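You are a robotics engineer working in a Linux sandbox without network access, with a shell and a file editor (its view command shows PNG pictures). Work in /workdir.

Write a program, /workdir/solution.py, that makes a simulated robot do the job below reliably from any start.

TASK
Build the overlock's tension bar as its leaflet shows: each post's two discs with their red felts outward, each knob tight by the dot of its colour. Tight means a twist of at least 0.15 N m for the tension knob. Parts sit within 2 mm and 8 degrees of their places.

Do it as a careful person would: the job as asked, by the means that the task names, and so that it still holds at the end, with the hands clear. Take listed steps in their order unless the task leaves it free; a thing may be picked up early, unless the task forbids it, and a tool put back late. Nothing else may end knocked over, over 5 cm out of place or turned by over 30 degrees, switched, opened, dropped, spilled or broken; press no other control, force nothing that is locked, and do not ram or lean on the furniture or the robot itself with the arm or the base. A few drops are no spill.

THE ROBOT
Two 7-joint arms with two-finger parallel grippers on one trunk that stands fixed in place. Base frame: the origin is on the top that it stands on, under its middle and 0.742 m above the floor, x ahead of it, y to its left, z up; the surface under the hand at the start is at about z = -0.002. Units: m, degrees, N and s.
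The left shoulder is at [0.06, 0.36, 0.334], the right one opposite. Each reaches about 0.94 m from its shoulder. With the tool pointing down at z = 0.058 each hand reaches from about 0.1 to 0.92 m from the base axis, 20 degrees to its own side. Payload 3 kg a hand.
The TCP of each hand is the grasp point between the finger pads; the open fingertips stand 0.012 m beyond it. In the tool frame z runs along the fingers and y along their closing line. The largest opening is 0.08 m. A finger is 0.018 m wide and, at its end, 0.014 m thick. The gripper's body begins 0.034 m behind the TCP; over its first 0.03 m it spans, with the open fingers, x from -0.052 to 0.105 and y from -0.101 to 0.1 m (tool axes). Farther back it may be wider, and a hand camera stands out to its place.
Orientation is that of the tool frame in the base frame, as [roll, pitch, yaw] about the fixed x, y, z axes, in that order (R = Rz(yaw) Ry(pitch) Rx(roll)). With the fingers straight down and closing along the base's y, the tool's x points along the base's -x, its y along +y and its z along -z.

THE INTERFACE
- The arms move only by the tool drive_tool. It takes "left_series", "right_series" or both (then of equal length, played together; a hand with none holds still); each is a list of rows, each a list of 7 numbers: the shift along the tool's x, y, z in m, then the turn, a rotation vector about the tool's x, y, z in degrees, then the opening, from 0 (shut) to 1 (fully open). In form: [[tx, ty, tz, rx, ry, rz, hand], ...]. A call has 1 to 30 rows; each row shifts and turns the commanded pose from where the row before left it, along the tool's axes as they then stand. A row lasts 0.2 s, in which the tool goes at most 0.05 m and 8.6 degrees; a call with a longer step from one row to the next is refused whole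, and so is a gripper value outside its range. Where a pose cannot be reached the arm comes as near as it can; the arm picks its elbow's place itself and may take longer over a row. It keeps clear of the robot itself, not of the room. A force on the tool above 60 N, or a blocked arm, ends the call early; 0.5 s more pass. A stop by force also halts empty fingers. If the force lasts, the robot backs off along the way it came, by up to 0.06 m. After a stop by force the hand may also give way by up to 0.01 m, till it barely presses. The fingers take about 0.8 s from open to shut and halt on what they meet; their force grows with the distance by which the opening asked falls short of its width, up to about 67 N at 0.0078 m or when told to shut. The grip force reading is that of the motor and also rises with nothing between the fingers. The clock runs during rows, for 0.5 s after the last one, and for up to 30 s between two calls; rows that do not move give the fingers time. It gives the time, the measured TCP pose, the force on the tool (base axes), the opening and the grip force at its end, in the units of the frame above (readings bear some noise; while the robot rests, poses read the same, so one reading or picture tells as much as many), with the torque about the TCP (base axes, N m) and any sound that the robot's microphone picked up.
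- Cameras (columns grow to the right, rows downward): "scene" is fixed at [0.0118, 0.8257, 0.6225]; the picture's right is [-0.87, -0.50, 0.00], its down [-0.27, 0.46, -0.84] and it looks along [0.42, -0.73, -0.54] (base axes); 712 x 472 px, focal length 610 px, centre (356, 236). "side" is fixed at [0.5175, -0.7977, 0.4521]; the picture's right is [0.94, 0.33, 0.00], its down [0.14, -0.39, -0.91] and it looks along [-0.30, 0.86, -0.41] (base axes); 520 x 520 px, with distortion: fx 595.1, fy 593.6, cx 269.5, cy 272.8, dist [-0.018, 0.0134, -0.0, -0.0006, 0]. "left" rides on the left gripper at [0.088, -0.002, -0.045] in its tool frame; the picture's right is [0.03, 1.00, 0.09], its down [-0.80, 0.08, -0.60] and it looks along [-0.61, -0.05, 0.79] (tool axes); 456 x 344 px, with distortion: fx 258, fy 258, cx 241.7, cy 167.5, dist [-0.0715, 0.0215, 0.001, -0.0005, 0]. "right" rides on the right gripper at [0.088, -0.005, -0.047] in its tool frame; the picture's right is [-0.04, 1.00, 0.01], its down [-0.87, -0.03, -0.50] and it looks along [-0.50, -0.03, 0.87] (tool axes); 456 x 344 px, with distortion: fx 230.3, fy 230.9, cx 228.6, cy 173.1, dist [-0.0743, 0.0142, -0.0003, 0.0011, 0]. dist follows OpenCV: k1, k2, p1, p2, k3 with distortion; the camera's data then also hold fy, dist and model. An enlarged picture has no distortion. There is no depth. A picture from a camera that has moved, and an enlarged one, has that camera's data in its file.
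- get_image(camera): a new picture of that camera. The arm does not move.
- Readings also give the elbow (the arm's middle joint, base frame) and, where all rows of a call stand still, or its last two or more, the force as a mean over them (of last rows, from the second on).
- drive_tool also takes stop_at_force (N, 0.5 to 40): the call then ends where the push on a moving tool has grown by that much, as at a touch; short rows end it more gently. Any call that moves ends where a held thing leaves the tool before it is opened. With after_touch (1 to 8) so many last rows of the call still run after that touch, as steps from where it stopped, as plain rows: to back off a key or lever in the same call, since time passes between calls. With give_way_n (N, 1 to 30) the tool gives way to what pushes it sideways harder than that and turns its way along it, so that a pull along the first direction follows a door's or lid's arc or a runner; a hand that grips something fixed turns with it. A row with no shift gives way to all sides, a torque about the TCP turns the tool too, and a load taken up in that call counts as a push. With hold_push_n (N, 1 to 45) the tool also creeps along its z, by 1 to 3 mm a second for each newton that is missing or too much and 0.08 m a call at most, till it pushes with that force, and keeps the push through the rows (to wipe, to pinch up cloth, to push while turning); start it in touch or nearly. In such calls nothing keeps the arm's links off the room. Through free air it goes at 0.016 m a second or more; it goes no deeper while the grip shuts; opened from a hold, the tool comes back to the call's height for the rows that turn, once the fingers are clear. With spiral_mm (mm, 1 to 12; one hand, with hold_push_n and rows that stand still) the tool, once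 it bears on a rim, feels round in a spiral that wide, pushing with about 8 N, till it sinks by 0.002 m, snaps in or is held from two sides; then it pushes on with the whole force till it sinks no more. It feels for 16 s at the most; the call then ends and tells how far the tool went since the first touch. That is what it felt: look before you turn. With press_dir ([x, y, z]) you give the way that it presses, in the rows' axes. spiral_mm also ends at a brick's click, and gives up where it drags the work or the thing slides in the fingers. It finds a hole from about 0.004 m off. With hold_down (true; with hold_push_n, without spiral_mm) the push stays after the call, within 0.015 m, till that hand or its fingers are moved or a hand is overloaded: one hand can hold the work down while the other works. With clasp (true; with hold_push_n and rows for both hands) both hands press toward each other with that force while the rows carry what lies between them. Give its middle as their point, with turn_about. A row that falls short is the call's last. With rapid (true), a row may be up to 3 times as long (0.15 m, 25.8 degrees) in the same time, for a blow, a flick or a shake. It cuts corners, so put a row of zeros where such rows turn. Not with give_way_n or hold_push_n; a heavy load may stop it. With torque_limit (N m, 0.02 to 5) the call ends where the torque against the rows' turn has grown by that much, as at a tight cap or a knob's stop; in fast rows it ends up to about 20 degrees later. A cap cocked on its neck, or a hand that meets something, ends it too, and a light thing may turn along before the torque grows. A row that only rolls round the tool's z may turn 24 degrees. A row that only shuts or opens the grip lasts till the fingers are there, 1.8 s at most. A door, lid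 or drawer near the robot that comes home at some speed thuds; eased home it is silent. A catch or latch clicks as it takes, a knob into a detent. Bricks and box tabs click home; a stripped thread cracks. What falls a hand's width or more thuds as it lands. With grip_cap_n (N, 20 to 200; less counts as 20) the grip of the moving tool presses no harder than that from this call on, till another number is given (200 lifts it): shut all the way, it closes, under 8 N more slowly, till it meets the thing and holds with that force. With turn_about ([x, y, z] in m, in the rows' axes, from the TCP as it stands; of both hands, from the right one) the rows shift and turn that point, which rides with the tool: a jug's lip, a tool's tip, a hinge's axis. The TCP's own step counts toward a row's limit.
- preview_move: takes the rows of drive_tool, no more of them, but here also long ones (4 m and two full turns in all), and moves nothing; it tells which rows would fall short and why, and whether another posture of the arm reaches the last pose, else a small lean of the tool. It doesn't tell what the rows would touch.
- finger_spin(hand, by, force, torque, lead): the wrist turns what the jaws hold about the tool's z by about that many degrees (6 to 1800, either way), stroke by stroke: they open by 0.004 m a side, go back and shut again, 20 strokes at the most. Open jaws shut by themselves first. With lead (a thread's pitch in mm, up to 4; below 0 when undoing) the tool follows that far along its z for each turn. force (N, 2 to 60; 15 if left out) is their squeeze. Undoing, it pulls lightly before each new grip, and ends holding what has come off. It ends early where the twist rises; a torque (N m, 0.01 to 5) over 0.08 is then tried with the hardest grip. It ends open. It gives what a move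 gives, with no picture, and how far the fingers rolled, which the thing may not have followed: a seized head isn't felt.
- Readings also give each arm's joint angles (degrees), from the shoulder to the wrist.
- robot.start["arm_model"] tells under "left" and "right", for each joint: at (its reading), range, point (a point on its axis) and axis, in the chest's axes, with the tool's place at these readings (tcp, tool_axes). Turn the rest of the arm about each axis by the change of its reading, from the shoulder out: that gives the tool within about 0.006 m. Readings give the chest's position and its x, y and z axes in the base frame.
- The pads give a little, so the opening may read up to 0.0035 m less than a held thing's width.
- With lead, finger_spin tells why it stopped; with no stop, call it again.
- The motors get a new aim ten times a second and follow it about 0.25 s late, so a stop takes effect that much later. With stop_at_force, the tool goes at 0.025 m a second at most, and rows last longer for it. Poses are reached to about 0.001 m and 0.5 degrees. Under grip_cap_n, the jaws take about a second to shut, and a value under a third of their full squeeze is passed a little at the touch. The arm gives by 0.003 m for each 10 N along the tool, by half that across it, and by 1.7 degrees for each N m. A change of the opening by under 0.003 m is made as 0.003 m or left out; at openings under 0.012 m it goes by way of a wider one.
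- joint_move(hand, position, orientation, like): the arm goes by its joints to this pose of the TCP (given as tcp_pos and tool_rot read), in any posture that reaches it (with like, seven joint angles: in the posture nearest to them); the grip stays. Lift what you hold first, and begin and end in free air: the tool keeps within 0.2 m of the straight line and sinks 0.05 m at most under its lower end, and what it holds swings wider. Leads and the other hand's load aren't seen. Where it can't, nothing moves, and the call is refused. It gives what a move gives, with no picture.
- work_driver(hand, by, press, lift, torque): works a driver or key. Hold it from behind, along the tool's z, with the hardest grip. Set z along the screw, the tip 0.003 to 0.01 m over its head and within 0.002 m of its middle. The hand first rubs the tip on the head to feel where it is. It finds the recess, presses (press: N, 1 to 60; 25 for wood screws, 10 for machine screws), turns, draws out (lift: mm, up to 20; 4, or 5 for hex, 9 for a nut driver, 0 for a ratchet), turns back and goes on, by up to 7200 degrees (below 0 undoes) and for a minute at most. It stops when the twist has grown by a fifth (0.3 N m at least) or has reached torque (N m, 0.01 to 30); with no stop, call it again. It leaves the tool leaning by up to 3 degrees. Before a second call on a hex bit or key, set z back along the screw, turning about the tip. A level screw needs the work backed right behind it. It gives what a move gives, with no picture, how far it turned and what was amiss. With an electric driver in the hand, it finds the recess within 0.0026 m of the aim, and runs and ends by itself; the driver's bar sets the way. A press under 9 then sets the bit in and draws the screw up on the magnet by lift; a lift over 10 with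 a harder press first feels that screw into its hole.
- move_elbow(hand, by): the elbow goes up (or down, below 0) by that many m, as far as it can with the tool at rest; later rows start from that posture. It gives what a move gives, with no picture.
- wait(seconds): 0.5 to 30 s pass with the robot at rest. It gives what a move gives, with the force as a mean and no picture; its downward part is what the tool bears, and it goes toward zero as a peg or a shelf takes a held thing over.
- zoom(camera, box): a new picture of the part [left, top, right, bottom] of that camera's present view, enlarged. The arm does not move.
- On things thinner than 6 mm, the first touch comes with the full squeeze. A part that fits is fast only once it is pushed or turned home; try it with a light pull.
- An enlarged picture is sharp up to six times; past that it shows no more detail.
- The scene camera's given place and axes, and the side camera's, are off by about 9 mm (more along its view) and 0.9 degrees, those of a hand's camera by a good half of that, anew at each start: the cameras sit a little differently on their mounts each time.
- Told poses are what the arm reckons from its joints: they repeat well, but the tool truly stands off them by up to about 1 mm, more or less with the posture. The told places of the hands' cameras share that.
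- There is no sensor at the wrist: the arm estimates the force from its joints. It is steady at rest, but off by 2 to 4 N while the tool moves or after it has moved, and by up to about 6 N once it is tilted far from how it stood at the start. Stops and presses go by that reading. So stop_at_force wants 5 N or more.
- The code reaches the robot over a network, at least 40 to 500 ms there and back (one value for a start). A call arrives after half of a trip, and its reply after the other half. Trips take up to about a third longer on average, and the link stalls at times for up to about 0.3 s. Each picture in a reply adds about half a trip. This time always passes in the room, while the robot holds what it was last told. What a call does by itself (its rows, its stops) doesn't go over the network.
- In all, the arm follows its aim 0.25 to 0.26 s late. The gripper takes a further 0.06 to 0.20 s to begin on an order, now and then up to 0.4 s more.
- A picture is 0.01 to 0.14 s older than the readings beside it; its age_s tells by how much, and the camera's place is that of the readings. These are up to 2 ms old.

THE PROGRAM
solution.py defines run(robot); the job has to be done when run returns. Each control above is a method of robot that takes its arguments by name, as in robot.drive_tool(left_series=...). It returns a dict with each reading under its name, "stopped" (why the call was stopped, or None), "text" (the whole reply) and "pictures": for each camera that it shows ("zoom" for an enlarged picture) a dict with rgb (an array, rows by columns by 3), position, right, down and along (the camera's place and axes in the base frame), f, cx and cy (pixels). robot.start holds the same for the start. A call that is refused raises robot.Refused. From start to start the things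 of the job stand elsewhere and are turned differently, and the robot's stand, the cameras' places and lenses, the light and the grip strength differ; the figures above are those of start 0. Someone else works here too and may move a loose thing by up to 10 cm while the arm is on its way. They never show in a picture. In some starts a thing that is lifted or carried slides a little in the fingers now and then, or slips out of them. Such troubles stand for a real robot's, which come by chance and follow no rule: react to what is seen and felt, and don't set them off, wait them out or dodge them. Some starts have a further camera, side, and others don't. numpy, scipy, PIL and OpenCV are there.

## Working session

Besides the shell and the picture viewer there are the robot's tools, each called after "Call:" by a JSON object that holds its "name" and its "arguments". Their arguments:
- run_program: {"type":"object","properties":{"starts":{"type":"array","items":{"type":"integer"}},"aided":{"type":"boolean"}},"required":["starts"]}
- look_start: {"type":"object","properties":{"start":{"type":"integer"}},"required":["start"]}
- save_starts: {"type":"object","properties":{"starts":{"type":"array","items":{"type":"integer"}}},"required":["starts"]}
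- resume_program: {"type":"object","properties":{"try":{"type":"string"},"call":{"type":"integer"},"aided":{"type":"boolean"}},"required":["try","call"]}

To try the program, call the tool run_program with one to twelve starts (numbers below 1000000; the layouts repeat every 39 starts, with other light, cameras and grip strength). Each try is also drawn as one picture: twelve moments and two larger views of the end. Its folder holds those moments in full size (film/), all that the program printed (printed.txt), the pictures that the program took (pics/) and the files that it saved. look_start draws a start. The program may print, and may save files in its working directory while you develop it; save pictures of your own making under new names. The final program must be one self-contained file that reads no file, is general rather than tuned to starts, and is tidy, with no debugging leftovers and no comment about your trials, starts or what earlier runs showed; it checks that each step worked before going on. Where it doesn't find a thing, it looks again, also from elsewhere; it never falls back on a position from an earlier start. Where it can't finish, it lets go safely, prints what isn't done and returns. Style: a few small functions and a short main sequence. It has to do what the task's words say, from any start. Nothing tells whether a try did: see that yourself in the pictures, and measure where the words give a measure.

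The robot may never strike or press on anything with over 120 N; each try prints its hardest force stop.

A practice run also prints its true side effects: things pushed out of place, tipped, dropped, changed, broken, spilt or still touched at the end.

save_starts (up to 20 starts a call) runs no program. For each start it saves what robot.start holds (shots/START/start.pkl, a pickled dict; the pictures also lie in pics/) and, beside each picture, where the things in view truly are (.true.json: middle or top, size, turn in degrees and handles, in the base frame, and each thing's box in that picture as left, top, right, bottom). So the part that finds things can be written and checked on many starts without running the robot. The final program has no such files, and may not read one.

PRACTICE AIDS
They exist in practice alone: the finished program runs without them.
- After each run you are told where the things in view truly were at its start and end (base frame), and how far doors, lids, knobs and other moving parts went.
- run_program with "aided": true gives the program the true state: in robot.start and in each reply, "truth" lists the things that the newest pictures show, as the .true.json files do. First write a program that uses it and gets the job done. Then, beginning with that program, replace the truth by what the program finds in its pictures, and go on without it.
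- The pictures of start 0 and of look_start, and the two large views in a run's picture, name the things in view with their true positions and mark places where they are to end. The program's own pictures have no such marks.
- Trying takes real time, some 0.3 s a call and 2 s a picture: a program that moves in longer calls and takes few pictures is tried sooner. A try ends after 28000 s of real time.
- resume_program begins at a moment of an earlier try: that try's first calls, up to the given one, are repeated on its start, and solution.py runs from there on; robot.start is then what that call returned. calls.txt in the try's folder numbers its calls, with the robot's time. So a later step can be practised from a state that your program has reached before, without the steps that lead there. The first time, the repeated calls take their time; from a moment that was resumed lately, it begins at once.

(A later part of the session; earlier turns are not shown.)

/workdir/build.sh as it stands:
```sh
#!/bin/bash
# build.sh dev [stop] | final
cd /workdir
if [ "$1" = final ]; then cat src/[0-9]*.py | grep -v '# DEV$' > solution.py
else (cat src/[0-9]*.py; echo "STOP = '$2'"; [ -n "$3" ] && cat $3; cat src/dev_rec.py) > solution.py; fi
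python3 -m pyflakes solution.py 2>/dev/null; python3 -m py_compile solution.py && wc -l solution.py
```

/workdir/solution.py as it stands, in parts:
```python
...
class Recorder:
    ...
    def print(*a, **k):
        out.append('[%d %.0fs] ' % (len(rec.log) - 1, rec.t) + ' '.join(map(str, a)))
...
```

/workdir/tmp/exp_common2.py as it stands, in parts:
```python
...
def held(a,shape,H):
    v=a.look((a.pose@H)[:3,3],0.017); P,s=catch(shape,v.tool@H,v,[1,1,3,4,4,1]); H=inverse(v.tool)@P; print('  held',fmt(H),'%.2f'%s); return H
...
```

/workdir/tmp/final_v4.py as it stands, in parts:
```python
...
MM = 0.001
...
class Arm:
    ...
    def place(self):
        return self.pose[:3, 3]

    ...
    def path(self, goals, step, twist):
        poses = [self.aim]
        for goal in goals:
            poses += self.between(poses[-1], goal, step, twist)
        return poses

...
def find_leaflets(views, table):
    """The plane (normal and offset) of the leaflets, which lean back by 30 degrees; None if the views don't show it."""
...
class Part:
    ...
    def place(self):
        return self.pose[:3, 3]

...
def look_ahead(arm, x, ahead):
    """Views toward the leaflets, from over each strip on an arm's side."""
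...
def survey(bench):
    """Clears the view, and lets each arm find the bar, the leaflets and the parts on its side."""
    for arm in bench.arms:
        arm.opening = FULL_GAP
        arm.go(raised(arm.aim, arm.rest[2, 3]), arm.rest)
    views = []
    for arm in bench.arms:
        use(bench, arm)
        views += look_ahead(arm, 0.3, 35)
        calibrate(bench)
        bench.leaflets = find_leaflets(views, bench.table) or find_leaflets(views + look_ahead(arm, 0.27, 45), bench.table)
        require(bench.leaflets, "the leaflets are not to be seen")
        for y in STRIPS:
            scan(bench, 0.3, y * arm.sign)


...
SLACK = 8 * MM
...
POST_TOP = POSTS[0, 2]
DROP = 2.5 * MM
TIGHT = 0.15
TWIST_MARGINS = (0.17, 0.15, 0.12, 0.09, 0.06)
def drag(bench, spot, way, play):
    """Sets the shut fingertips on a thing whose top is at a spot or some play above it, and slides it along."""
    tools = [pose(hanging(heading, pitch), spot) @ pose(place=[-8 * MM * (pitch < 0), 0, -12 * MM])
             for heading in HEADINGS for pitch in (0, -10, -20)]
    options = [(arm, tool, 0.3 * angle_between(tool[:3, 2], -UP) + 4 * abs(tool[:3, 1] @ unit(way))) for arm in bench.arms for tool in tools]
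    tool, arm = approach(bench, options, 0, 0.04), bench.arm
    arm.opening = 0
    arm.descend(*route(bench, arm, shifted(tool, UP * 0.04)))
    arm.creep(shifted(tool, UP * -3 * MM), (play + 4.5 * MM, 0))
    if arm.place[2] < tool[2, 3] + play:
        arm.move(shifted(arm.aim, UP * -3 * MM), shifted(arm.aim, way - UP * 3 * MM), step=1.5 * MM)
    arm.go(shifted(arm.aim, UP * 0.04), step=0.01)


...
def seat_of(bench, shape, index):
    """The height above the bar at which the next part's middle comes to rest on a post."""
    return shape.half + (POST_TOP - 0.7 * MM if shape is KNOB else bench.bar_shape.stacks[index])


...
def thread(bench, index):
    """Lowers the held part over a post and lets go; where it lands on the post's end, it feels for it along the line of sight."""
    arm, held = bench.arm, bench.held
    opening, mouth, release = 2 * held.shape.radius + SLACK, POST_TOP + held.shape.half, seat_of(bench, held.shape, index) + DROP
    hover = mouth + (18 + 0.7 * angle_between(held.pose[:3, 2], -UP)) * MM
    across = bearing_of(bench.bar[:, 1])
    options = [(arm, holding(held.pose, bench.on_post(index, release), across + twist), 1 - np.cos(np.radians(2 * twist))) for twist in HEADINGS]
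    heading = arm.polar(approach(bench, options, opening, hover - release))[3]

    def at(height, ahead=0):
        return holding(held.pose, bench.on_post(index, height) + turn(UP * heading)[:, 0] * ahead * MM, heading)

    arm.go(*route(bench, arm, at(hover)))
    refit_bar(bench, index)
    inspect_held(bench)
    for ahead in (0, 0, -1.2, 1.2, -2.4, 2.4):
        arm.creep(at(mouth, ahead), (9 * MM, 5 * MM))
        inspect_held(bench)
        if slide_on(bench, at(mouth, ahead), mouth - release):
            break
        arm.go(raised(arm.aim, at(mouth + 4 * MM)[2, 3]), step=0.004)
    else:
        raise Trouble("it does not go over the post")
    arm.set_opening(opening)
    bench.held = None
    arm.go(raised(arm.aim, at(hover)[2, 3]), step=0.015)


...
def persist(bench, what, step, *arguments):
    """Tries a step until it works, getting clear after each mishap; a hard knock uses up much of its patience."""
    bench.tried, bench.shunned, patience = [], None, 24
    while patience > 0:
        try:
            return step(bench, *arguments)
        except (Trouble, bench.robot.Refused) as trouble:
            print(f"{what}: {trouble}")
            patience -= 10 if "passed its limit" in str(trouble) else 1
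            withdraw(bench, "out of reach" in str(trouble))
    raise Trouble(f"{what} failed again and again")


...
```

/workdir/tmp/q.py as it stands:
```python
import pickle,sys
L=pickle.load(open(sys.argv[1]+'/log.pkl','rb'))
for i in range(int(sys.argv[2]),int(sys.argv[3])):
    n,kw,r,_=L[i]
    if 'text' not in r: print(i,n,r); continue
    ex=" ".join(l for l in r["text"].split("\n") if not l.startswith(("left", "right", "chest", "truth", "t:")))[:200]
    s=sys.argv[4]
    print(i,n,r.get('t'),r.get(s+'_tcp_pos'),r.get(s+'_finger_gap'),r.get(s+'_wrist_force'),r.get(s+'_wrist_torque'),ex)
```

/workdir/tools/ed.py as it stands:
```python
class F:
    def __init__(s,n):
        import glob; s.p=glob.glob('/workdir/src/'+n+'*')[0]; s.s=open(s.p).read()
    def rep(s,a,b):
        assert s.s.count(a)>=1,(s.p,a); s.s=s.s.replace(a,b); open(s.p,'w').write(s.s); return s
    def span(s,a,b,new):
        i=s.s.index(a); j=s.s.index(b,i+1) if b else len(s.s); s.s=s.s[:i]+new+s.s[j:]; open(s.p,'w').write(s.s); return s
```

View /workdir/tmp/a.png

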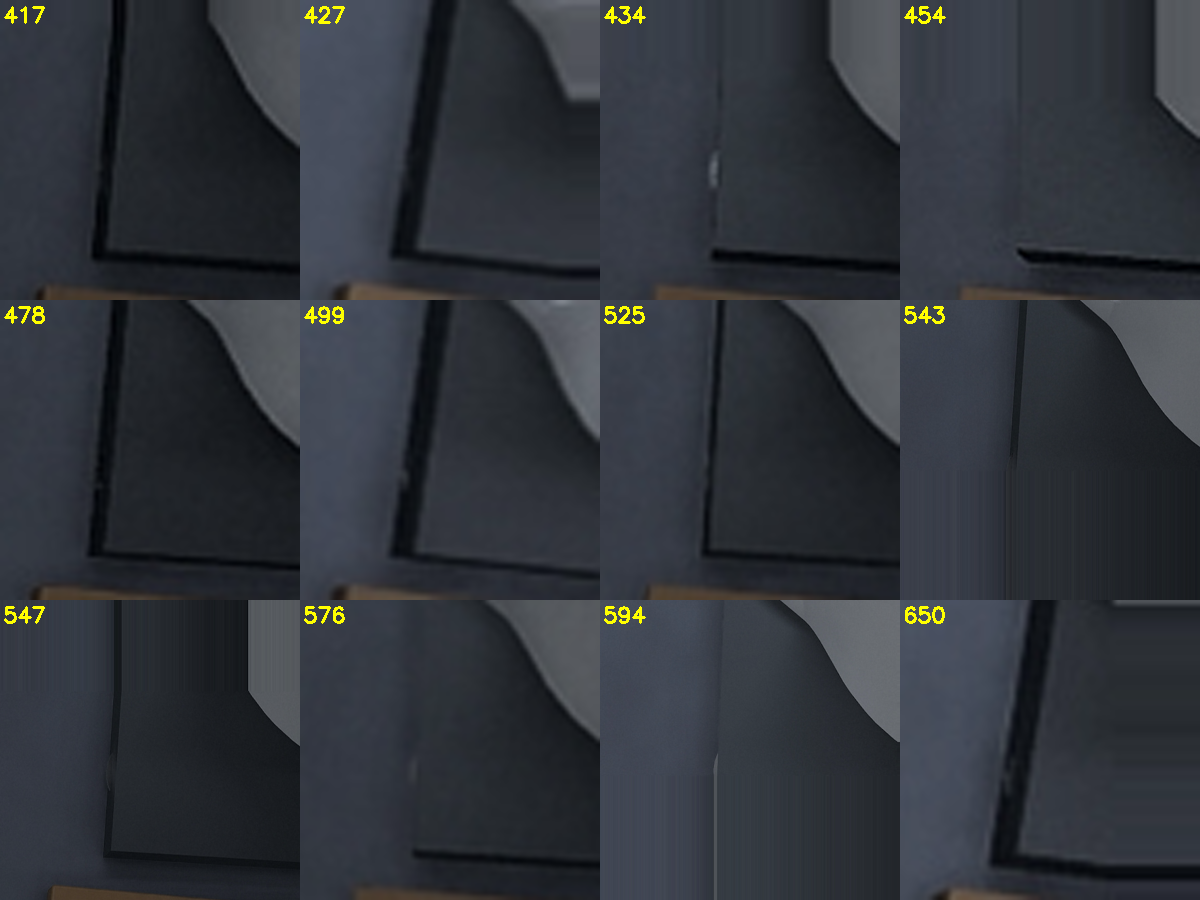

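```bash
cd /workdir && for r in 2042 2047; do echo == $r; awk '/TIGHTEN/{p=1} p' runs/072_start$r/out.txt | grep -E "TIGHTEN|spin|cinch|drawn|yaw|on post|: it|: the [a-z]* [a-z]* (no|stopped)" | sed 's/  */ /g; s/ax \[[^]]*\]//; s/head pan, tilt: \[[^]]*\]//' | cut -c1-210; done; grep -n "passed its limit" runs/072_start2047/out.txt | cut -c1-300
```

```text
== 2042
[579 707s] TIGHTEN 0
[585 718s] bar [0.8082 0.6751 0.5145] [217.81 -96.79 20. ]  yaw -178.5 0.94
[586 718s] on post yellow knob [-0.11 -0.52 46.91]  0.91
[589 764s] spin left [310.8 -91.8 65.6] [ 4.8 39.4 52.4 129. -55.1 38.6 -187.8] fingers rolled: 720.0 strokes: 5
[591 765s] on post yellow knob [ 1.23 -0.16 44.98]  0.96
[593 829s] spin left [310.4 -90.5 65.1] [ 13.6 33.1 43.3 130.5 -45.2 32.4 -46. ] fingers rolled: 720.0 strokes: 6
[595 831s] on post yellow knob [-2.29 -3.65 42.7 ]  0.92
[597 880s] spin left [313.1 -87.7 62.8] [ 15.9 31.8 40.3 131.2 -40.6 30.1 -66.7] fingers rolled: 590.0 strokes: 6 stopped: the twist at the wrist rose to the torque asked for
[599 881s] on post yellow knob [-1.82 -1.79 40.9 ]  0.94
[604 891s] cinch 40.9 twist 0.29
[608 898s] cinch 40.6 twist 0.18
[612 906s] cinch 41.0 twist 0.46
[629 922s] bar [ 0.6583 2.9331 -0.7271] [221.44 -86.21 19.15]  yaw 178.9 0.39
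[635 927s] the red knob on the red post: the bar is no longer where it was
[642 933s] bar [ 0.4467 -0.5481 -0.408 ] [219.85 -84.11 19.88]  yaw 175.5 0.89
[652 942s] on post red knob [ 0.07 -0.78 47.05]  0.94
[652 942s] TIGHTEN 1
[658 943s] bar [-0.1361 0.3418 0.0105] [219.73 -83.86 19.87]  yaw 175.6 0.86
[659 943s] on post red knob [-0.21 -0.36 46.84]  0.95
[662 991s] spin left [251.2 -83.7 66.6] [ 1.3 41.1 59.3 134.9 -62.7 39.6 -191.9] fingers rolled: 720.0 strokes: 5
[664 992s] on post red knob [ 0.93 -1.21 45.02]  0.97
[666 1044s] spin left [252.7 -80.4 65.6] [ 0.8 41.1 59.3 135.2 -62.7 39.6 -192.9] fingers rolled: 720.0 strokes: 5
[668 1045s] on post red knob [-1.23 -3.3 43.06]  0.96
[670 1103s] spin left [254.6 -76.8 63.2] [ 24.3 25.3 36.1 139.1 -35. 23.7 -47.3] fingers rolled: 595.0 strokes: 6 stopped: the twist at the wrist rose to the torque asked for
[672 1104s] on post red knob [-2.05 -3.7 40.76]  0.93
[677 1113s] cinch 41.3 twist 0.33
[694 1131s] bar [ 0.5936 -0.6484 0.3182] [223.48 -76.46 20.18]  yaw 175.0 0.79
[708 1143s] on post green knob [-1.06 -0.25 46.74]  0.91
[708 1143s] TIGHTEN 2
[714 1145s] bar [ 1.1022 -0.4446 -0.2084] [224.57 -76.84 19.96]  yaw 175.1 0.94
[715 1145s] on post green knob [ 0.04 -0.24 46.6 ]  0.94
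[718 1192s] spin left [195.9 -70.8 66.2] [ 4. 37.8 60.6 140.3 -63.2 37.5 -184.3] fingers rolled: 720.0 strokes: 5
[720 1193s] on post green knob [-0.99 -1.94 45.62]  0.95
[721 1194s] the bar is drawn back [-6.3422 -9.0564 0. ]
[724 1247s] spin left [192. -77. 66.1] [ 4.3 39.4 61.2 139.3 -64.1 39. -183.9] fingers rolled: 720.0 strokes: 5
[726 1248s] on post green knob [ 2.39 4.7 42.44]  0.94
[728 1305s] spin left [194. -73.6 61.5] [ 22. 26.1 43.6 142.3 -44.4 24.9 -66.7] fingers rolled: 627.0 strokes: 6 stopped: the twist at the wrist rose to the torque asked for
[730 1306s] on post green knob [-2.75 -2.76 40.79]  0.91
[735 1316s] cinch 41.0 twist 0.32
[739 1323s] cinch 41.1 twist 0.27
[743 1330s] cinch 41.2 twist 0.35
[760 1354s] bar [-0.2182 -0.6314 -0.1257] [225.8 -76.41 19.87]  yaw 175.7 0.35
[769 1366s] the blue knob on the blue post: the bar is no longer where it was
[775 1374s] bar [-0.0671 -0.9518 -0.2257] [221.38 -86.84 20.07]  yaw 158.4 0.92
[789 1386s] on post blue knob [-1.1 0.09 46.57]  0.94
[789 1386s] TIGHTEN 3
[794 1388s] bar [ 1.0578 -0.4046 0.0807] [222.43 -87.21 20.09]  yaw 158.4 0.97
[795 1388s] on post blue knob [-0.16 -0.28 46.58]  0.93
[798 1444s] spin left [136. -52. 65.5] [ 36.2 17.8 36.5 149.9 -36.1 18.8 -60.4] fingers rolled: 720.0 strokes: 6
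[800 1445s] on post blue knob [-0.85 -1.16 45. ]  0.93
[802 1496s] spin left [139.3 -48.7 64.4] [ 28.6 19.9 42.5 149.5 -42.1 20.7 -57.5] fingers rolled: 720.0 strokes: 6
[804 1497s] on post blue knob [-1.54 -4.09 42.37]  0.93
[805 1498s] the bar is drawn back [-5.3967 -2.8398 0. ]
[808 1549s] spin left [138.2 -48.8 63.7] [ 20.4 23.7 49.5 148.5 -49.6 23.6 -83.4] fingers rolled: 616.0 strokes: 6 stopped: the twist at the wrist rose to the torque asked for
[810 1550s] on post blue knob [ 0.67 1.46 41.05]  0.90
[815 1559s] cinch 40.7 twist 0.50
== 2047
[543 793s] TIGHTEN 0
[548 797s] bar [-0.4017 -0.0804 0.0424] [247.01 23.74 13.22]  yaw 71.8 0.79
[549 797s] on post yellow knob [ 0.27 0.01 46.56]  0.95
[552 846s] spin left [219.5 -62.1 59.6] [ 0.5 39.9 60.4 139.9 -65.4 38.2 -186.7]  stops so far: 1, the hardest at 60 N fingers rolled: 720.0 strokes: 5
[554 848s] on post yellow knob [ 0.86 -0.16 44.7 ]  0.95
[556 902s] spin left [221.8 -60. 58.5] [ 0.5 39.6 60. 139.9 -65.7 38.1 -186.9]  stops so far: 1, the hardest at 60 N fingers rolled: 720.0 strokes: 5
[558 903s] on post yellow knob [ 2.58 -1.87 42.75]  0.94
[560 964s] spin left [224.2 -58. 56.7] [ 21.8 24.8 39.4 143.4 -41.9 22.4 -53.1]  stops so far: 1, the hardest at 60 N fingers rolled: 620.0 strokes: 6 stopped: the twist at the wrist rose to the torque asked fo
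[562 965s] on post yellow knob [ 4.38 -1.8 40.91]  0.93
[567 976s] cinch 51.6 twist 0.42
[584 998s] bar [ 0.5503 -0.9587 0.2863] [254.36 28.95 13.41]  yaw 70.6 0.77
[598 1014s] on post red knob [ 0.51 0.6 46.97]  0.91
[598 1014s] TIGHTEN 1
[605 1025s] bar [ 0.0981 0.4495 -0.4542] [254.24 29.58 13.03]  yaw 71.0 0.92
[606 1025s] on post red knob [-0.51 -0.22 47.01]  0.96
[609 1076s] spin right [244.7 -1.3 59.2] [ 93.6 15.1 -25.2 153.2 27.4 14.9 118. ]  stops so far: 1, the hardest at 60 N fingers rolled: 720.0 strokes: 5
[611 1077s] on post red knob [ 0.48 -0.54 45.46]  0.98
[612 1079s] the bar is drawn back [-8.0646 -4.8466 0. ]
[615 1134s] spin right [236.6 -6.5 58.6] [ 95. 14.5 -25.4 154.6 28.8 13.7 118. ]  stops so far: 1, the hardest at 60 N fingers rolled: 720.0 strokes: 5
[617 1135s] on post red knob [-4.92 7.41 45.3 ]  0.92
[619 1197s] spin right [234.5 -3.9 58.3] [ 65.8 12.6 -1.6 155.5 0.7 12.1 -24.8]  stops so far: 1, the hardest at 60 N fingers rolled: 601.0 strokes: 6 stopped: the twist at the wrist rose to the torque asked fo
[621 1198s] on post red knob [-1.94 1.4 40.94]  0.98
[626 1209s] cinch 52.2 twist 0.38
[653 1251s] bar [ 6.5589 -6.7562 -0.5202] [250.71 18.93 12.5 ]  yaw 70.6 0.40
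[659 1258s] the green knob on the green post: the bar is no longer where it was
[666 1267s] bar [-0.7146 0.6587 -0.2858] [248.63 23.95 12.89]  yaw 62.8 0.87
[677 1280s] on post green knob [-0.3 0.17 46.6 ]  0.93
[677 1280s] TIGHTEN 2
[683 1283s] bar [-0.5049 0.2462 -0.0413] [248.26 24.2 12.8 ]  yaw 63.0 0.98
[684 1283s] on post green knob [-0.54 -0.43 47.02]  0.94
[687 1334s] spin right [262.1 50.5 59.5] [ 94.3 20.8 -25.9 143.3 28.6 20. 118.4]  stops so far: 1, the hardest at 60 N fingers rolled: 720.0 strokes: 5
[689 1335s] on post green knob [ 0.17 0.49 45.34]  0.96
[691 1388s] spin right [261.7 49.3 59.2] [ 94.6 20.8 -26. 143.6 29. 19.6 118.2]  stops so far: 1, the hardest at 60 N fingers rolled: 720.0 strokes: 5
[693 1390s] on post green knob [-0.31 0.5 44.31]  0.98
[695 1449s] spin right [261.8 48.8 57.9] [ 52.6 18.6 9.3 144.3 -10.1 18.1 -16.4]  stops so far: 1, the hardest at 60 N fingers rolled: 594.0 strokes: 6 stopped: the twist at the wrist rose to the torque asked f
[697 1451s] on post green knob [-1.51 -1.33 40.07]  0.94
[702 1462s] cinch 51.9 twist 0.32
[706 1470s] cinch 52.3 twist 0.56
[723 1506s] bar [-0.3925 -1.2916 0.0651] [246.62 20.98 13.01]  yaw 62.3 0.64
[734 1518s] on post blue knob [-0.09 0.41 47.18]  0.91
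[734 1518s] TIGHTEN 3
[740 1530s] bar [0.0439 0.3537 0.3333] [246.76 21.38 13.15]  yaw 62.4 0.99
[741 1530s] on post blue knob [-0.7 -0.41 47.09]  0.95
[744 1580s] spin right [291.1 102.2 60.8] [ 95.7 27.9 -29. 131.6 31.4 27. 118.1]  stops so far: 1, the hardest at 60 N fingers rolled: 720.0 strokes: 5
[746 1581s] on post blue knob [ 0.83 -0.84 45.6 ]  0.97
[748 1635s] spin right [290.9 101.5 60.3] [ 95.5 27.9 -28.7 132. 31.5 26.3 118.4]  stops so far: 1, the hardest at 60 N fingers rolled: 720.0 strokes: 5
[750 1636s] on post blue knob [-0.34 0. 44.06]  0.97
[752 1697s] spin right [290.4 101. 57.5] [ 53.5 24.7 8.9 132.7 -10.5 24. -23.3]  stops so far: 1, the hardest at 60 N fingers rolled: 594.0 strokes: 6 stopped: the twist at the wrist rose to the torque asked fo
[754 1698s] on post blue knob [-1.75 -0.84 40.9 ]  0.96
[759 1708s] cinch 51.8 twist 0.34
150:[293 440s]    stop: stopped in row 6 (right hand): the force on the tool passed its limit at 60 N (the readings are from after the stop); the commanded pose is now the me [218.2 -64.8  35.6] [ 24.3  16.1  27.6 158.  -72.3  16.5 -39. ]
```

```bash
cd /workdir && sed -n 132,156p runs/072_start2047/out.txt | sed 's/  */ /g' | cut -c1-200; python tmp/q.py runs/072_start2047 286 298 right | sed 's/head pan, tilt: \[[^]]*\]//'
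```

```text
[267 389s] MOUNT disc 0 felt
[269 394s] option right cost 1.4 (best 1.4) reach 0.63 lean 0 room 14.1 [ 0.6258 74.1772 0.0132 135. ]
[272 402s] seen disc [230.47 242.1 10.21] ax [ 0.4 -0.3] 0.96
[274 414s] seen disc [230.58 241.96 9.93] ax [ 0.3 -0. ] 0.95
[274 414s] part [230.38 242.21 9.7 ] ax [ 0.4 -0.2] TRUE tension disc 180 [-0.6 0.2 -0.3]
[275 416s] creep 14 [-0.28 0.19 -0.1 ]
[276 419s] creep 0 [ 0.22 -0.01 -0.3 ]
[277 420s] gap 23.9 [ 44.2 48.9 30.6 105.1 -39.4 37.3 -36.2]
[279 422s] held [-0.14 -0.01 3.04] ax [-1. 0.1] 0.87 on bar [200.98 85.05 26.52] ax [0.5 1.1]
[280 422s] option right cost 0.9 (best 0.9) reach 0.34 lean 1 room 14.4 [ 0.335 62.2723 0.033 161.0349]
[284 427s] bar [ 0.6265 -0.1662 -0.365 ] [245.62 24.5 13.22] ax [-0. -0.1] yaw 71.6 0.91
[285 427s] held [-0.78 -0. -0.86] ax [6.9 0.1] 0.81 on bar [-92.38 1.95 60.39] ax [ 0.3 -7.7]
[286 431s] creep 9 [ 0.44 -0.37 -0.02]
[287 433s] creep 5 [-0.76 -0.07 0.58]
[288 433s] held [-0.81 0. -1.2 ] ax [8.8 0.5] 0.84 on bar [-93.32 0.77 46.22] ax [-0.3 -2.1]
[289 434s] creep 2 [-0.36 0.26 -0.51]
[290 436s] settle [-0.26 0.16 1.49]
[292 437s] held [-0.8 -0. -1.24] ax [8.7 0.3] 0.83 on bar [-92.54 -0.84 37.43] ax [ 0.2 -0. ]
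[293 440s] stop: stopped in row 6 (right hand): the force on the tool passed its limit at 60 N (the readings are from after the stop); the commanded pose is now the me [218.2 -64.8 35.6] [ 24.3 16.1 2
[293 440s] down [ 0.94 -0.64 7.09]
[296 442s] on post disc [-0.21 -2.51 13.74] ax [ 0.6 -0.1] 0.79
[296 442s] MOUNT disc 1 felt
[297 442s] option right cost 1.4 (best 1.4) reach 0.70 lean 0 room 38.4 [ 0.6999 67.8597 0.0137 120. ]
[299 447s] seen disc [323.69 288.47 9.94] ax [ 0.1 -0.1] 0.95
[301 451s] seen disc [323.74 288.4 10.2 ] ax [-0.1 -0.3] 0.90
286 drive_tool 431.3 [0.2176, -0.0645, 0.0616] 0.0239 [-0.6, -1.0, 0.5] [0.22, -0.1, 0.19] 
287 drive_tool 432.6 [0.2164, -0.0642, 0.0582] 0.0239 [-0.2, -0.1, 0.5] [0.02, -0.19, 0.13] 
288 zoom None None None None None 2.15 times; it has an f, cx and cy of its own
289 drive_tool 434.3 [0.2169, -0.0639, 0.0538] 0.0239 [-2.8, -0.1, 0.2] [0.06, -0.2, 0.07] 
290 drive_tool 435.5 [0.217, -0.064, 0.0538] 0.0239 [-2.5, 0.0, 0.3] [0.06, -0.16, 0.06] 
291 drive_tool 437.1 [0.2182, -0.064, 0.0494] 0.0239 [-1.5, -0.8, 0.3] [0.1, -0.16, 0.06] 
292 zoom None None None None None 2.14 times; it has an f, cx and cy of its own
293 drive_tool 439.5 [0.2182, -0.0648, 0.0356] 0.0239 [-0.6, -0.2, 0.2] [0.13, -0.15, -0.13]  stops so far: 1, the hardest at 60 N stopped in row 6 (right hand): the force on the tool passed its limit at 60 N (the readings are from after the stop); the commanded po
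294 drive_tool 440.9 [0.2182, -0.0647, 0.0356] 0.0349 [-0.8, -0.3, 0.1] [0.13, -0.17, -0.1]  stops so far: 1, the hardest at 60 N
295 drive_tool 442.5 [0.2186, -0.0643, 0.0711] 0.0349 [-0.7, 0.5, 0.2] [-0.05, -0.24, -0.07]  stops so far: 1, the hardest at 60 N
296 zoom None None None None None 3.32 times; it has an f, cx and cy of its own
297 preview_move None None None None None every row is in reach
```

```bash
cd /workdir && cat > tmp/downs.py <<'E'
import glob,re,numpy as np,collections
D=collections.defaultdict(list)
num=lambda s:[float(x) for x in re.findall(r'-?\d+\.?\d*',s)]
for f in sorted(glob.glob('runs/0[5-7]*/out.txt')):
    kind=None;held=None;stop=0
    for l in open(f):
        l=l.split('] ',1)[-1]
        if 'MOUNT' in l: kind=l.split()[-1]
        if l.strip().startswith('held'): held=num(l)[:5]; stop=0
        if 'stop:' in l: stop=2 if 'limit' in l else 1
        if l.strip().startswith('down'): D[kind].append((held[2],abs(held[3]),num(l)[2],stop))
for k,v in D.items():
    v=np.array(v); v=v[v[:,2]<10]
    print(k,len(v),'touch',(v[:,3]==1).sum(),'hard',(v[:,3]==2).sum(),'held z',np.percentile(v[:,0],[0,5,50,95,100]).round(1),'down',np.percentile(v[:,2],[0,5,50,95,100]).round(1))
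    t=v[v[:,3]>0]
    if len(t): print('   touched: down+held',np.percentile(t[:,2]+t[:,0],[0,5,50,95,100]).round(1))
    for lo,hi in((0,5),(5,15),(15,25),(25,40)):
        u=v[(v[:,1]>=lo)&(v[:,1]<hi)]
        if len(u): print('   tilt',lo,len(u),(u[:,3]>0).sum(),np.median(u[:,0]),np.percentile(u[:,2],[50,90,100]).round(1))
E
python tmp/downs.py; grep -n -E "^(BOSS|BAR_TOP|POSTS|FEET|BLOCK|BOARD|FELT_UP|SPRING|KNOB)" solution.py; grep -n -A14 "^def hand_boxes" solution.py
```

```text
dome 258 touch 0 hard 0 held z [ 1.8  2.8  3.8 10.7 12.2] down [-1.7 -0.8 -0.   0.6  1.1]
   tilt 0 234 0 3.745 [-0.   0.4  0.8]
   tilt 5 24 0 4.58 [-0.2  0.6  1.1]
spri 214 touch 0 hard 0 held z [10.2 10.5 11.7 13.4 18.4] down [-1.1 -0.7 -0.   0.6  0.9]
   tilt 0 185 0 11.61 [-0.   0.4  0.9]
   tilt 5 24 0 12.58 [0.2 0.7 0.8]
   tilt 15 3 0 14.16 [-0.   0.1  0.2]
   tilt 25 2 0 13.955 [0.4 0.7 0.8]
felt 236 touch 114 hard 1 held z [-1.2  2.8  3.8 10.5 12.1] down [-1.  -0.3  1.3  3.1  7.1]
   touched: down+held [ 4.5  4.8  5.6  6.6 10.8]
   tilt 0 199 103 3.66 [1.6 2.9 6.1]
   tilt 5 36 11 4.734999999999999 [0.6 2.5 7.1]
   tilt 15 1 1 3.82 [1.7 1.7 1.7]
None 1 touch 0 hard 0 held z [3. 3. 3. 3. 3.] down [-0.8 -0.8 -0.8 -0.8 -0.8]
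   tilt 0 1 0 2.97 [-0.8 -0.8 -0.8]
503:FELT_UP = Round([(-2, 7.5), (-1.5, 10), (-0.35, 12), (0.9, 13.4), (2, 13.4)],
506:SPRING = Round([(-8, 8.9), (8, 8.9)],
508:KNOB = Round([(-9, 13.1), (9, 13.1)], [(7.45, 9.5, 0.15), (13.15, 9, 0.4), (13.15, -8.8, 0.4), (3.3, -9, 0.3)], 0.66, 0.4)
511:POSTS = np.array([[x, 0, 38.3] for x in (-93, -31, 31, 93)]) * MM
512:FEET = POSTS * [1, 1, 0]
514:BLOCK = np.array([[-128, -43, -30], [128, 35, -2]]) * MM
515:BAR_TOP, BOSS, BOARD = 22 * MM, 8 * MM, 8 * MM
1073:KNOB_GRIP, KNOB_GAP = pose(hanging(0).T, [0, 0, 2 * MM]), 2 * KNOB.radius + 12 * MM
1500:SPRINGS = {"yellow": "black", "red": "black", "green": "white", "blue": "white"}
728:def hand_boxes(opening):
729-    """Low and high corners of the hand's body, its plug, camera and wrist, and the fingers' tips and roots."""
730-    y = opening / MM / 2
731-    body = [[(-32, -103, -95), (32, 103, -34)], [(-52, -40, -95), (-32, 40, -34)],
732-            [(32, -20, -85), (110, 20, -42)], [(-55, -55, -290), (55, 55, -95)]]
733-    finger = np.array([[(-9, y, -8), (9, y + 17, 12)], [(-11, y, -34), (11, y + 27, -8)]])
734-    return np.sort(np.concatenate([body, finger, finger * [1, -1, 1]]), axis=1) * MM
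735-
736-
737-class Bench:
738-    """What the robot knows of its work place."""
739-
740-    def __init__(self, robot):
741-        self.robot = robot
742-        self.arms = [Arm(robot, side) for side in ("left", "right")]
```

```bash
cd /workdir && cat src/30_shapes.py | sed -n 1,140p
```

```text
# ---------------------------------------------------------------- the shapes of the things (sizes in mm)

class Round:
    """A part that is round about its z axis: its profile (z, radius), its circular edges (radius, z, play),
    and the least score at which a fit counts as a sight of it."""

    def __init__(self, profile, rings, least, flank_play=None):
        self.profile, self.rings, self.least, self.flank_play = np.array(profile, float), np.array(rings), least, flank_play
        self.radius, self.half = self.profile[:, 1].max() * MM, self.profile[-1, 0] * MM
        circles = [ring(radius, z, int(20 + 3.7 * radius)) for radius, z, _ in rings]
        self.edges = np.concatenate(circles)
        self.play = np.repeat([play for *_, play in rings], [len(circle) for circle in circles])

    @cached_property
    def flipped(self):
        other = Round(self.profile[::-1] * [-1, 1], self.rings * [1, -1, 1], self.least, self.flank_play)
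        other.flipped = self
        return other

    def silhouette(self, eye):
        """Where the line of sight grazes a cylinder's flank, or a dome."""
        if self.flank_play:
            side, end = unit(np.cross(eye, UP)) * self.radius / MM, UP * (self.half / MM - 1)
            count = int(9 * length(unit(eye)[:2]) ** 2)
            return np.concatenate([line(side - end, side + end, count), line(-side - end, end - side, count)])
        circle = ring(1, 0, 70)
        pick = (abs(eye[2]) * self.profile[:, 1] - np.sign(eye[2]) * np.outer(circle[:, 0] @ eye, self.profile[:, 0])).argmax(1)
        z, radius = self.profile[pick].T
        return (circle * radius[:, None, None] + UP * z[:, None, None])[radius * MM < self.radius]

    def outline(self, view, placed):
        """The edges that a view can see, in the part's frame, and the play of each point."""
        eye = apply(inverse(placed), view.eye) / MM
        points = self.edges[:, :1]
        toward = points + unit(eye - points) * np.array([[0.4], [1], [2], [4], [8]])
        free = np.all(length(toward[..., :2]) > np.interp(toward[..., 2], *self.profile.T, 0, 0), 1)
        grazed = self.silhouette(eye)
        edges = np.concatenate([self.edges[free], grazed]) * MM
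        play = np.r_[self.play[free], [self.flank_play or 0.1] * len(grazed)]
        seen = view.sees(apply(placed, edges[:, 0]))
        return edges[seen], play[seen]


FELT_UP = Round([(-2, 7.5), (-1.5, 10), (-0.35, 12), (0.9, 13.4), (2, 13.4)],
                [(11.47, 2.05, 0.15), (4.43, 2.1, 0.15), (3.27, 2, 0.15), (13.43, 2, 0.15), (13.43, 0.9, 0.2), (3.27, -2.08, 0.06)], 0.56)
DOME_UP = FELT_UP.flipped
SPRING = Round([(-8, 8.9), (8, 8.9)],
               [(radius, z * end, play) for end in (-1, 1) for radius, z, play in [(8.95, 8, 0.1), (3.24, 8, 0.1), (8.95, 6, 0.2)]], 0.58, 0.7)
KNOB = Round([(-9, 13.1), (9, 13.1)], [(7.45, 9.5, 0.15), (13.15, 9, 0.4), (13.15, -8.8, 0.4), (3.3, -9, 0.3)], 0.66, 0.4)

COLOURS = ("yellow", "red", "green", "blue")
POSTS = np.array([[x, 0, 38.3] for x in (-93, -31, 31, 93)]) * MM
FEET = POSTS * [1, 1, 0]
DOTS = FEET - [0, 27 * MM, 0]
BLOCK = np.array([[-128, -43, -30], [128, 35, -2]]) * MM
BAR_TOP, BOSS, BOARD = 22 * MM, 8 * MM, 8 * MM


class BarShape:
    """The bar's dots and the ends of its posts; its frame lies on its top, midway between the posts."""

    def __init__(self):
        self.stacks = np.full(4, BOSS)

    def outline(self, view, placed):
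        eye = apply(inverse(placed), view.eye) / MM
        dots = np.concatenate([ring(7.87, 0, 40, dot / MM) for dot in DOTS])
        for foot, stack in zip(FEET / MM, self.stacks / MM):
            sight = dots[:, :1] + (eye - dots[:, :1]) * np.linspace(8, stack, 8)[:, None] / eye[2]
            dots = dots[length((sight - foot)[..., :2]).min(1) > 14]
        pieces = [dots]
        for top, stack in zip(POSTS / MM, self.stacks / MM):
            if stack < top[2]:
                side = unit(np.cross(eye - top, UP)) * 2.95
                pieces += [ring(2.0, top[2], 24, top)] + [line(top + s - 2 * UP, top + s - 6 * UP, 6) for s in (side, -side)]
        edges = np.concatenate(pieces) * MM
        seen = view.sees(apply(placed, edges[:, 0]))
        return edges[seen], np.full(seen.sum(), 0.08)


class FingersShape:
    """Two edges of each finger's pad, in the tool's frame."""

    def outline(self, view, placed):
        y = view.gap / MM / 2
        pad = np.concatenate([line([8.58, y + 9.47, 0.9], [8.58, y + 9.47, 7.9], 12), line([8.58, y + 1.5, 9.92], [8.58, y + 8, 9.92], 12)])
        edges = np.concatenate([pad, pad * [1, -1, 1]]) * MM
        seen = view.shows(view.project(apply(placed, edges[:, 0])))
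        return edges[seen], np.full(seen.sum(), 0.08)
```

```bash
cd /workdir && cat > solution.py <<'E'
import numpy as np
from scipy.spatial.transform import Rotation
def run(robot):
    s=robot.start
    R=Rotation.from_euler('xyz',s['left_tool_rot'],degrees=True).as_matrix()
    print(s['left_tcp_pos'])
    robot.drive_tool(left_series=[[0,0,0,0,0,0,0]])
    d=R.T@np.array([0.002,0.004,0])
    r=robot.drive_tool(left_series=[[*d,0,0,1,0]]*20)
    print(r['left_tcp_pos'],r['left_wrist_torque'],r['left_wrist_force'])
    robot.drive_tool(left_series=[[0,0,0,0,0,0,0.6]])
    robot.drive_tool(left_series=[[0,0,-0.02,0,0,0,0.6]]*8)
    raise SystemExit('test only')
E
```

```text
(no output)
```

Call:
{"name": "resume_program", "arguments": {"try": "072_start2042", "call": 815, "aided": true}}

```text
refused: call: 1 to 806 in that try
```

```bash
cd /workdir && tail -22 runs/072_start2042/calls.txt
```

```text
785 1390.2 s drive_tool
786 1393.1 s drive_tool
787 1444.0 s finger_spin
788 1445.0 s drive_tool
789 1445.0 s zoom
790 1446.3 s drive_tool
791 1496.3 s finger_spin
792 1497.2 s drive_tool
793 1497.3 s zoom
794 1498.4 s drive_tool
795 1499.6 s drive_tool
796 1501.3 s drive_tool
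797 1549.4 s finger_spin
798 1550.3 s drive_tool
799 1550.4 s zoom
800 1552.7 s drive_tool
801 1553.7 s drive_tool
802 1554.8 s drive_tool
803 1557.8 s drive_tool
804 1559.4 s drive_tool
805 1561.0 s drive_tool
806 1566.5 s drive_tool
```

Call:
{"name": "resume_program", "arguments": {"try": "072_start2042", "call": 804, "aided": true}}

```text
start 2042: the program crashed; ended at 1162 s after 4 calls; force stops 0; side effects: none; picture: runs/073_start2042/film.png
truly, at the start (base frame, m): tension bar middle [0.217, -0.094, 0.028], turned -179.0 degrees; tension disc middle [0.203, 0.346, 0.017], turned 71.0 degrees; tension disc middle [0.293, 0.343, 0.017], turned -81.0 degrees; needle spring middle [0.168, -0.209, 0.014], turned -138.0 degrees; tension disc middle [0.291, 0.291, 0.017], turned -107.0 degrees; tension disc middle [0.201, 0.294, 0.017], turned -103.0 degrees; needle spring middle [0.197, -0.232, 0.014], turned -74.0 degrees; tension disc middle [0.199, 0.242, 0.017], turned 77.0 degrees; tension disc middle [0.289, 0.239, 0.017], turned -64.0 degrees; looper spring middle [0.321, -0.187, 0.014], turned 151.0 degrees; tension disc middle [0.288, 0.187, 0.017], turned -96.0 degrees; tension disc middle [0.197, 0.19, 0.017], turned -95.0 degrees; looper spring middle [0.297, -0.25, 0.014], turned 11.0 degrees; tension knob middle [0.356, -0.23, 0.015], turned 40.0 degrees; tension knob middle [0.282, -0.213, 0.015], turned -133.0 degrees; tension knob middle [0.309, -0.349, 0.015], turned 134.0 degrees
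truly, at the end (base frame, m): tension bar middle [0.256, -0.054, 0.028], turned 163.0 degrees; tension disc middle [0.225, -0.048, 0.03], turned 174.0 degrees; tension disc middle [0.284, -0.066, 0.034], turned 6.0 degrees; needle spring middle [0.284, -0.065, 0.044], turned -129.0 degrees; tension disc middle [0.344, -0.083, 0.03], turned -171.0 degrees; tension disc middle [0.166, -0.03, 0.034], turned -145.0 degrees; needle spring middle [0.344, -0.084, 0.044], turned -38.0 degrees; tension disc middle [0.284, -0.066, 0.03], turned 59.0 degrees; tension disc middle [0.344, -0.084, 0.034], turned -129.0 degrees; looper spring middle [0.225, -0.048, 0.044], turned 143.0 degrees; tension disc middle [0.166, -0.03, 0.03], turned -127.0 degrees; tension disc middle [0.225, -0.048, 0.034], turned 38.0 degrees; looper spring middle [0.166, -0.03, 0.044], turned -142.0 degrees; tension knob middle [0.296, -0.205, 0.015], turned 30.0 degrees; tension knob middle [0.231, -0.198, 0.015], turned -134.0 degrees; tension knob middle [0.257, -0.335, 0.015], turned 133.0 degrees
[0.1345, -0.0568, 0.0321]
[0.1873, 0.0134, 0.032] [0.27, 0.0, 0.14] [-3.1, -4.9, 12.0]
test only
```

```bash
cd /workdir && python - <<'E'
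import sys; sys.path.insert(0,'tools')
from ed import *
F('70').rep('''    opening, mouth, release = 2 * held.shape.radius + SLACK, POST_TOP + held.shape.half, seat_of(bench, held.shape, index) + DROP
''','''    opening, mouth = 2 * held.shape.radius + SLACK, POST_TOP + held.shape.half
    release = max(seat_of(bench, held.shape, index) + DROP, bench.bar_shape.stacks[index] + FINGERTIP - held.place[2])
''').rep('''DROP = 2.5 * MM
''','''DROP, FINGERTIP = 2.5 * MM, 12 * MM
''').rep('''[-8 * MM * (pitch < 0), 0, -12 * MM]''','''[-8 * MM * (pitch < 0), 0, -FINGERTIP]''').rep('''a hard knock uses up much of its patience''','''a hard knock or a vain search uses up much of its patience''').rep('''patience -= 10 if "passed its limit" in str(trouble) else 1''','''patience -= 10 if "passed its limit" in str(trouble) or "is to be seen" in str(trouble) else 1''')
F('60').rep('''        bench.leaflets = find_leaflets(views, bench.table) or find_leaflets(views + look_ahead(arm, 0.27, 45), bench.table)
''','''        known = find_leaflets(views, bench.table) or bench.leaflets
        bench.leaflets = known or find_leaflets(views + look_ahead(arm, 0.27, 45), bench.table)
''')
E
./build.sh final && cp solution.py tmp/final_v5.py && diff tmp/final_v4.py solution.py; grep -n -i -E "DEV|STOP\b|truth|open\(|pickle" solution.py
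```

```text
1508 solution.py
304a305,309
>     def settle(self, joints):
>         """Swings into a posture; with the elbow brought up first, the hand hardly sags on the way."""
>         self.read(self.robot.move_elbow(hand=self.side, by=0.3), resync=True)
>         self.swing_to(joints)
> 
830c835
<     """Brings an arm back to the usual posture, over the middle of the table; with the elbow up, the hand hardly sags on the way."""
---
>     """Brings an arm back to the usual posture, over the middle of the table."""
833a839
>         arm.swing_to(USUAL_JOINTS)
837,838c843
<         arm.read(bench.robot.move_elbow(hand=arm.side, by=0.3), resync=True)
<     arm.swing_to(USUAL_JOINTS)
---
>         arm.settle(USUAL_JOINTS)
1020c1025,1026
<         arm.go(raised(arm.aim, arm.rest[2, 3]), arm.rest)
---
>         arm.move(raised(arm.aim, arm.rest[2, 3]), arm.rest)
>         arm.settle(REST_JOINTS)
1026c1032,1033
<         bench.leaflets = find_leaflets(views, bench.table) or find_leaflets(views + look_ahead(arm, 0.27, 45), bench.table)
---
>         known = find_leaflets(views, bench.table) or bench.leaflets
>         bench.leaflets = known or find_leaflets(views + look_ahead(arm, 0.27, 45), bench.table)
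1058c1065
< DROP = 2.5 * MM
---
> DROP, FINGERTIP = 2.5 * MM, 12 * MM
1065c1072
<     tools = [pose(hanging(heading, pitch), spot) @ pose(place=[-8 * MM * (pitch < 0), 0, -12 * MM])
---
>     tools = [pose(hanging(heading, pitch), spot) @ pose(place=[-8 * MM * (pitch < 0), 0, -FINGERTIP])
1302c1309,1310
<     opening, mouth, release = 2 * held.shape.radius + SLACK, POST_TOP + held.shape.half, seat_of(bench, held.shape, index) + DROP
---
>     opening, mouth = 2 * held.shape.radius + SLACK, POST_TOP + held.shape.half
>     release = max(seat_of(bench, held.shape, index) + DROP, bench.bar_shape.stacks[index] + FINGERTIP - held.place[2])
1351c1359
<     """Tries a step until it works, getting clear after each mishap; a hard knock uses up much of its patience."""
---
>     """Tries a step until it works, getting clear after each mishap; a hard knock or a vain search uses up much of its patience."""
1358c1366
<             patience -= 10 if "passed its limit" in str(trouble) else 1
---
>             patience -= 10 if "passed its limit" in str(trouble) or "is to be seen" in str(trouble) else 1
```

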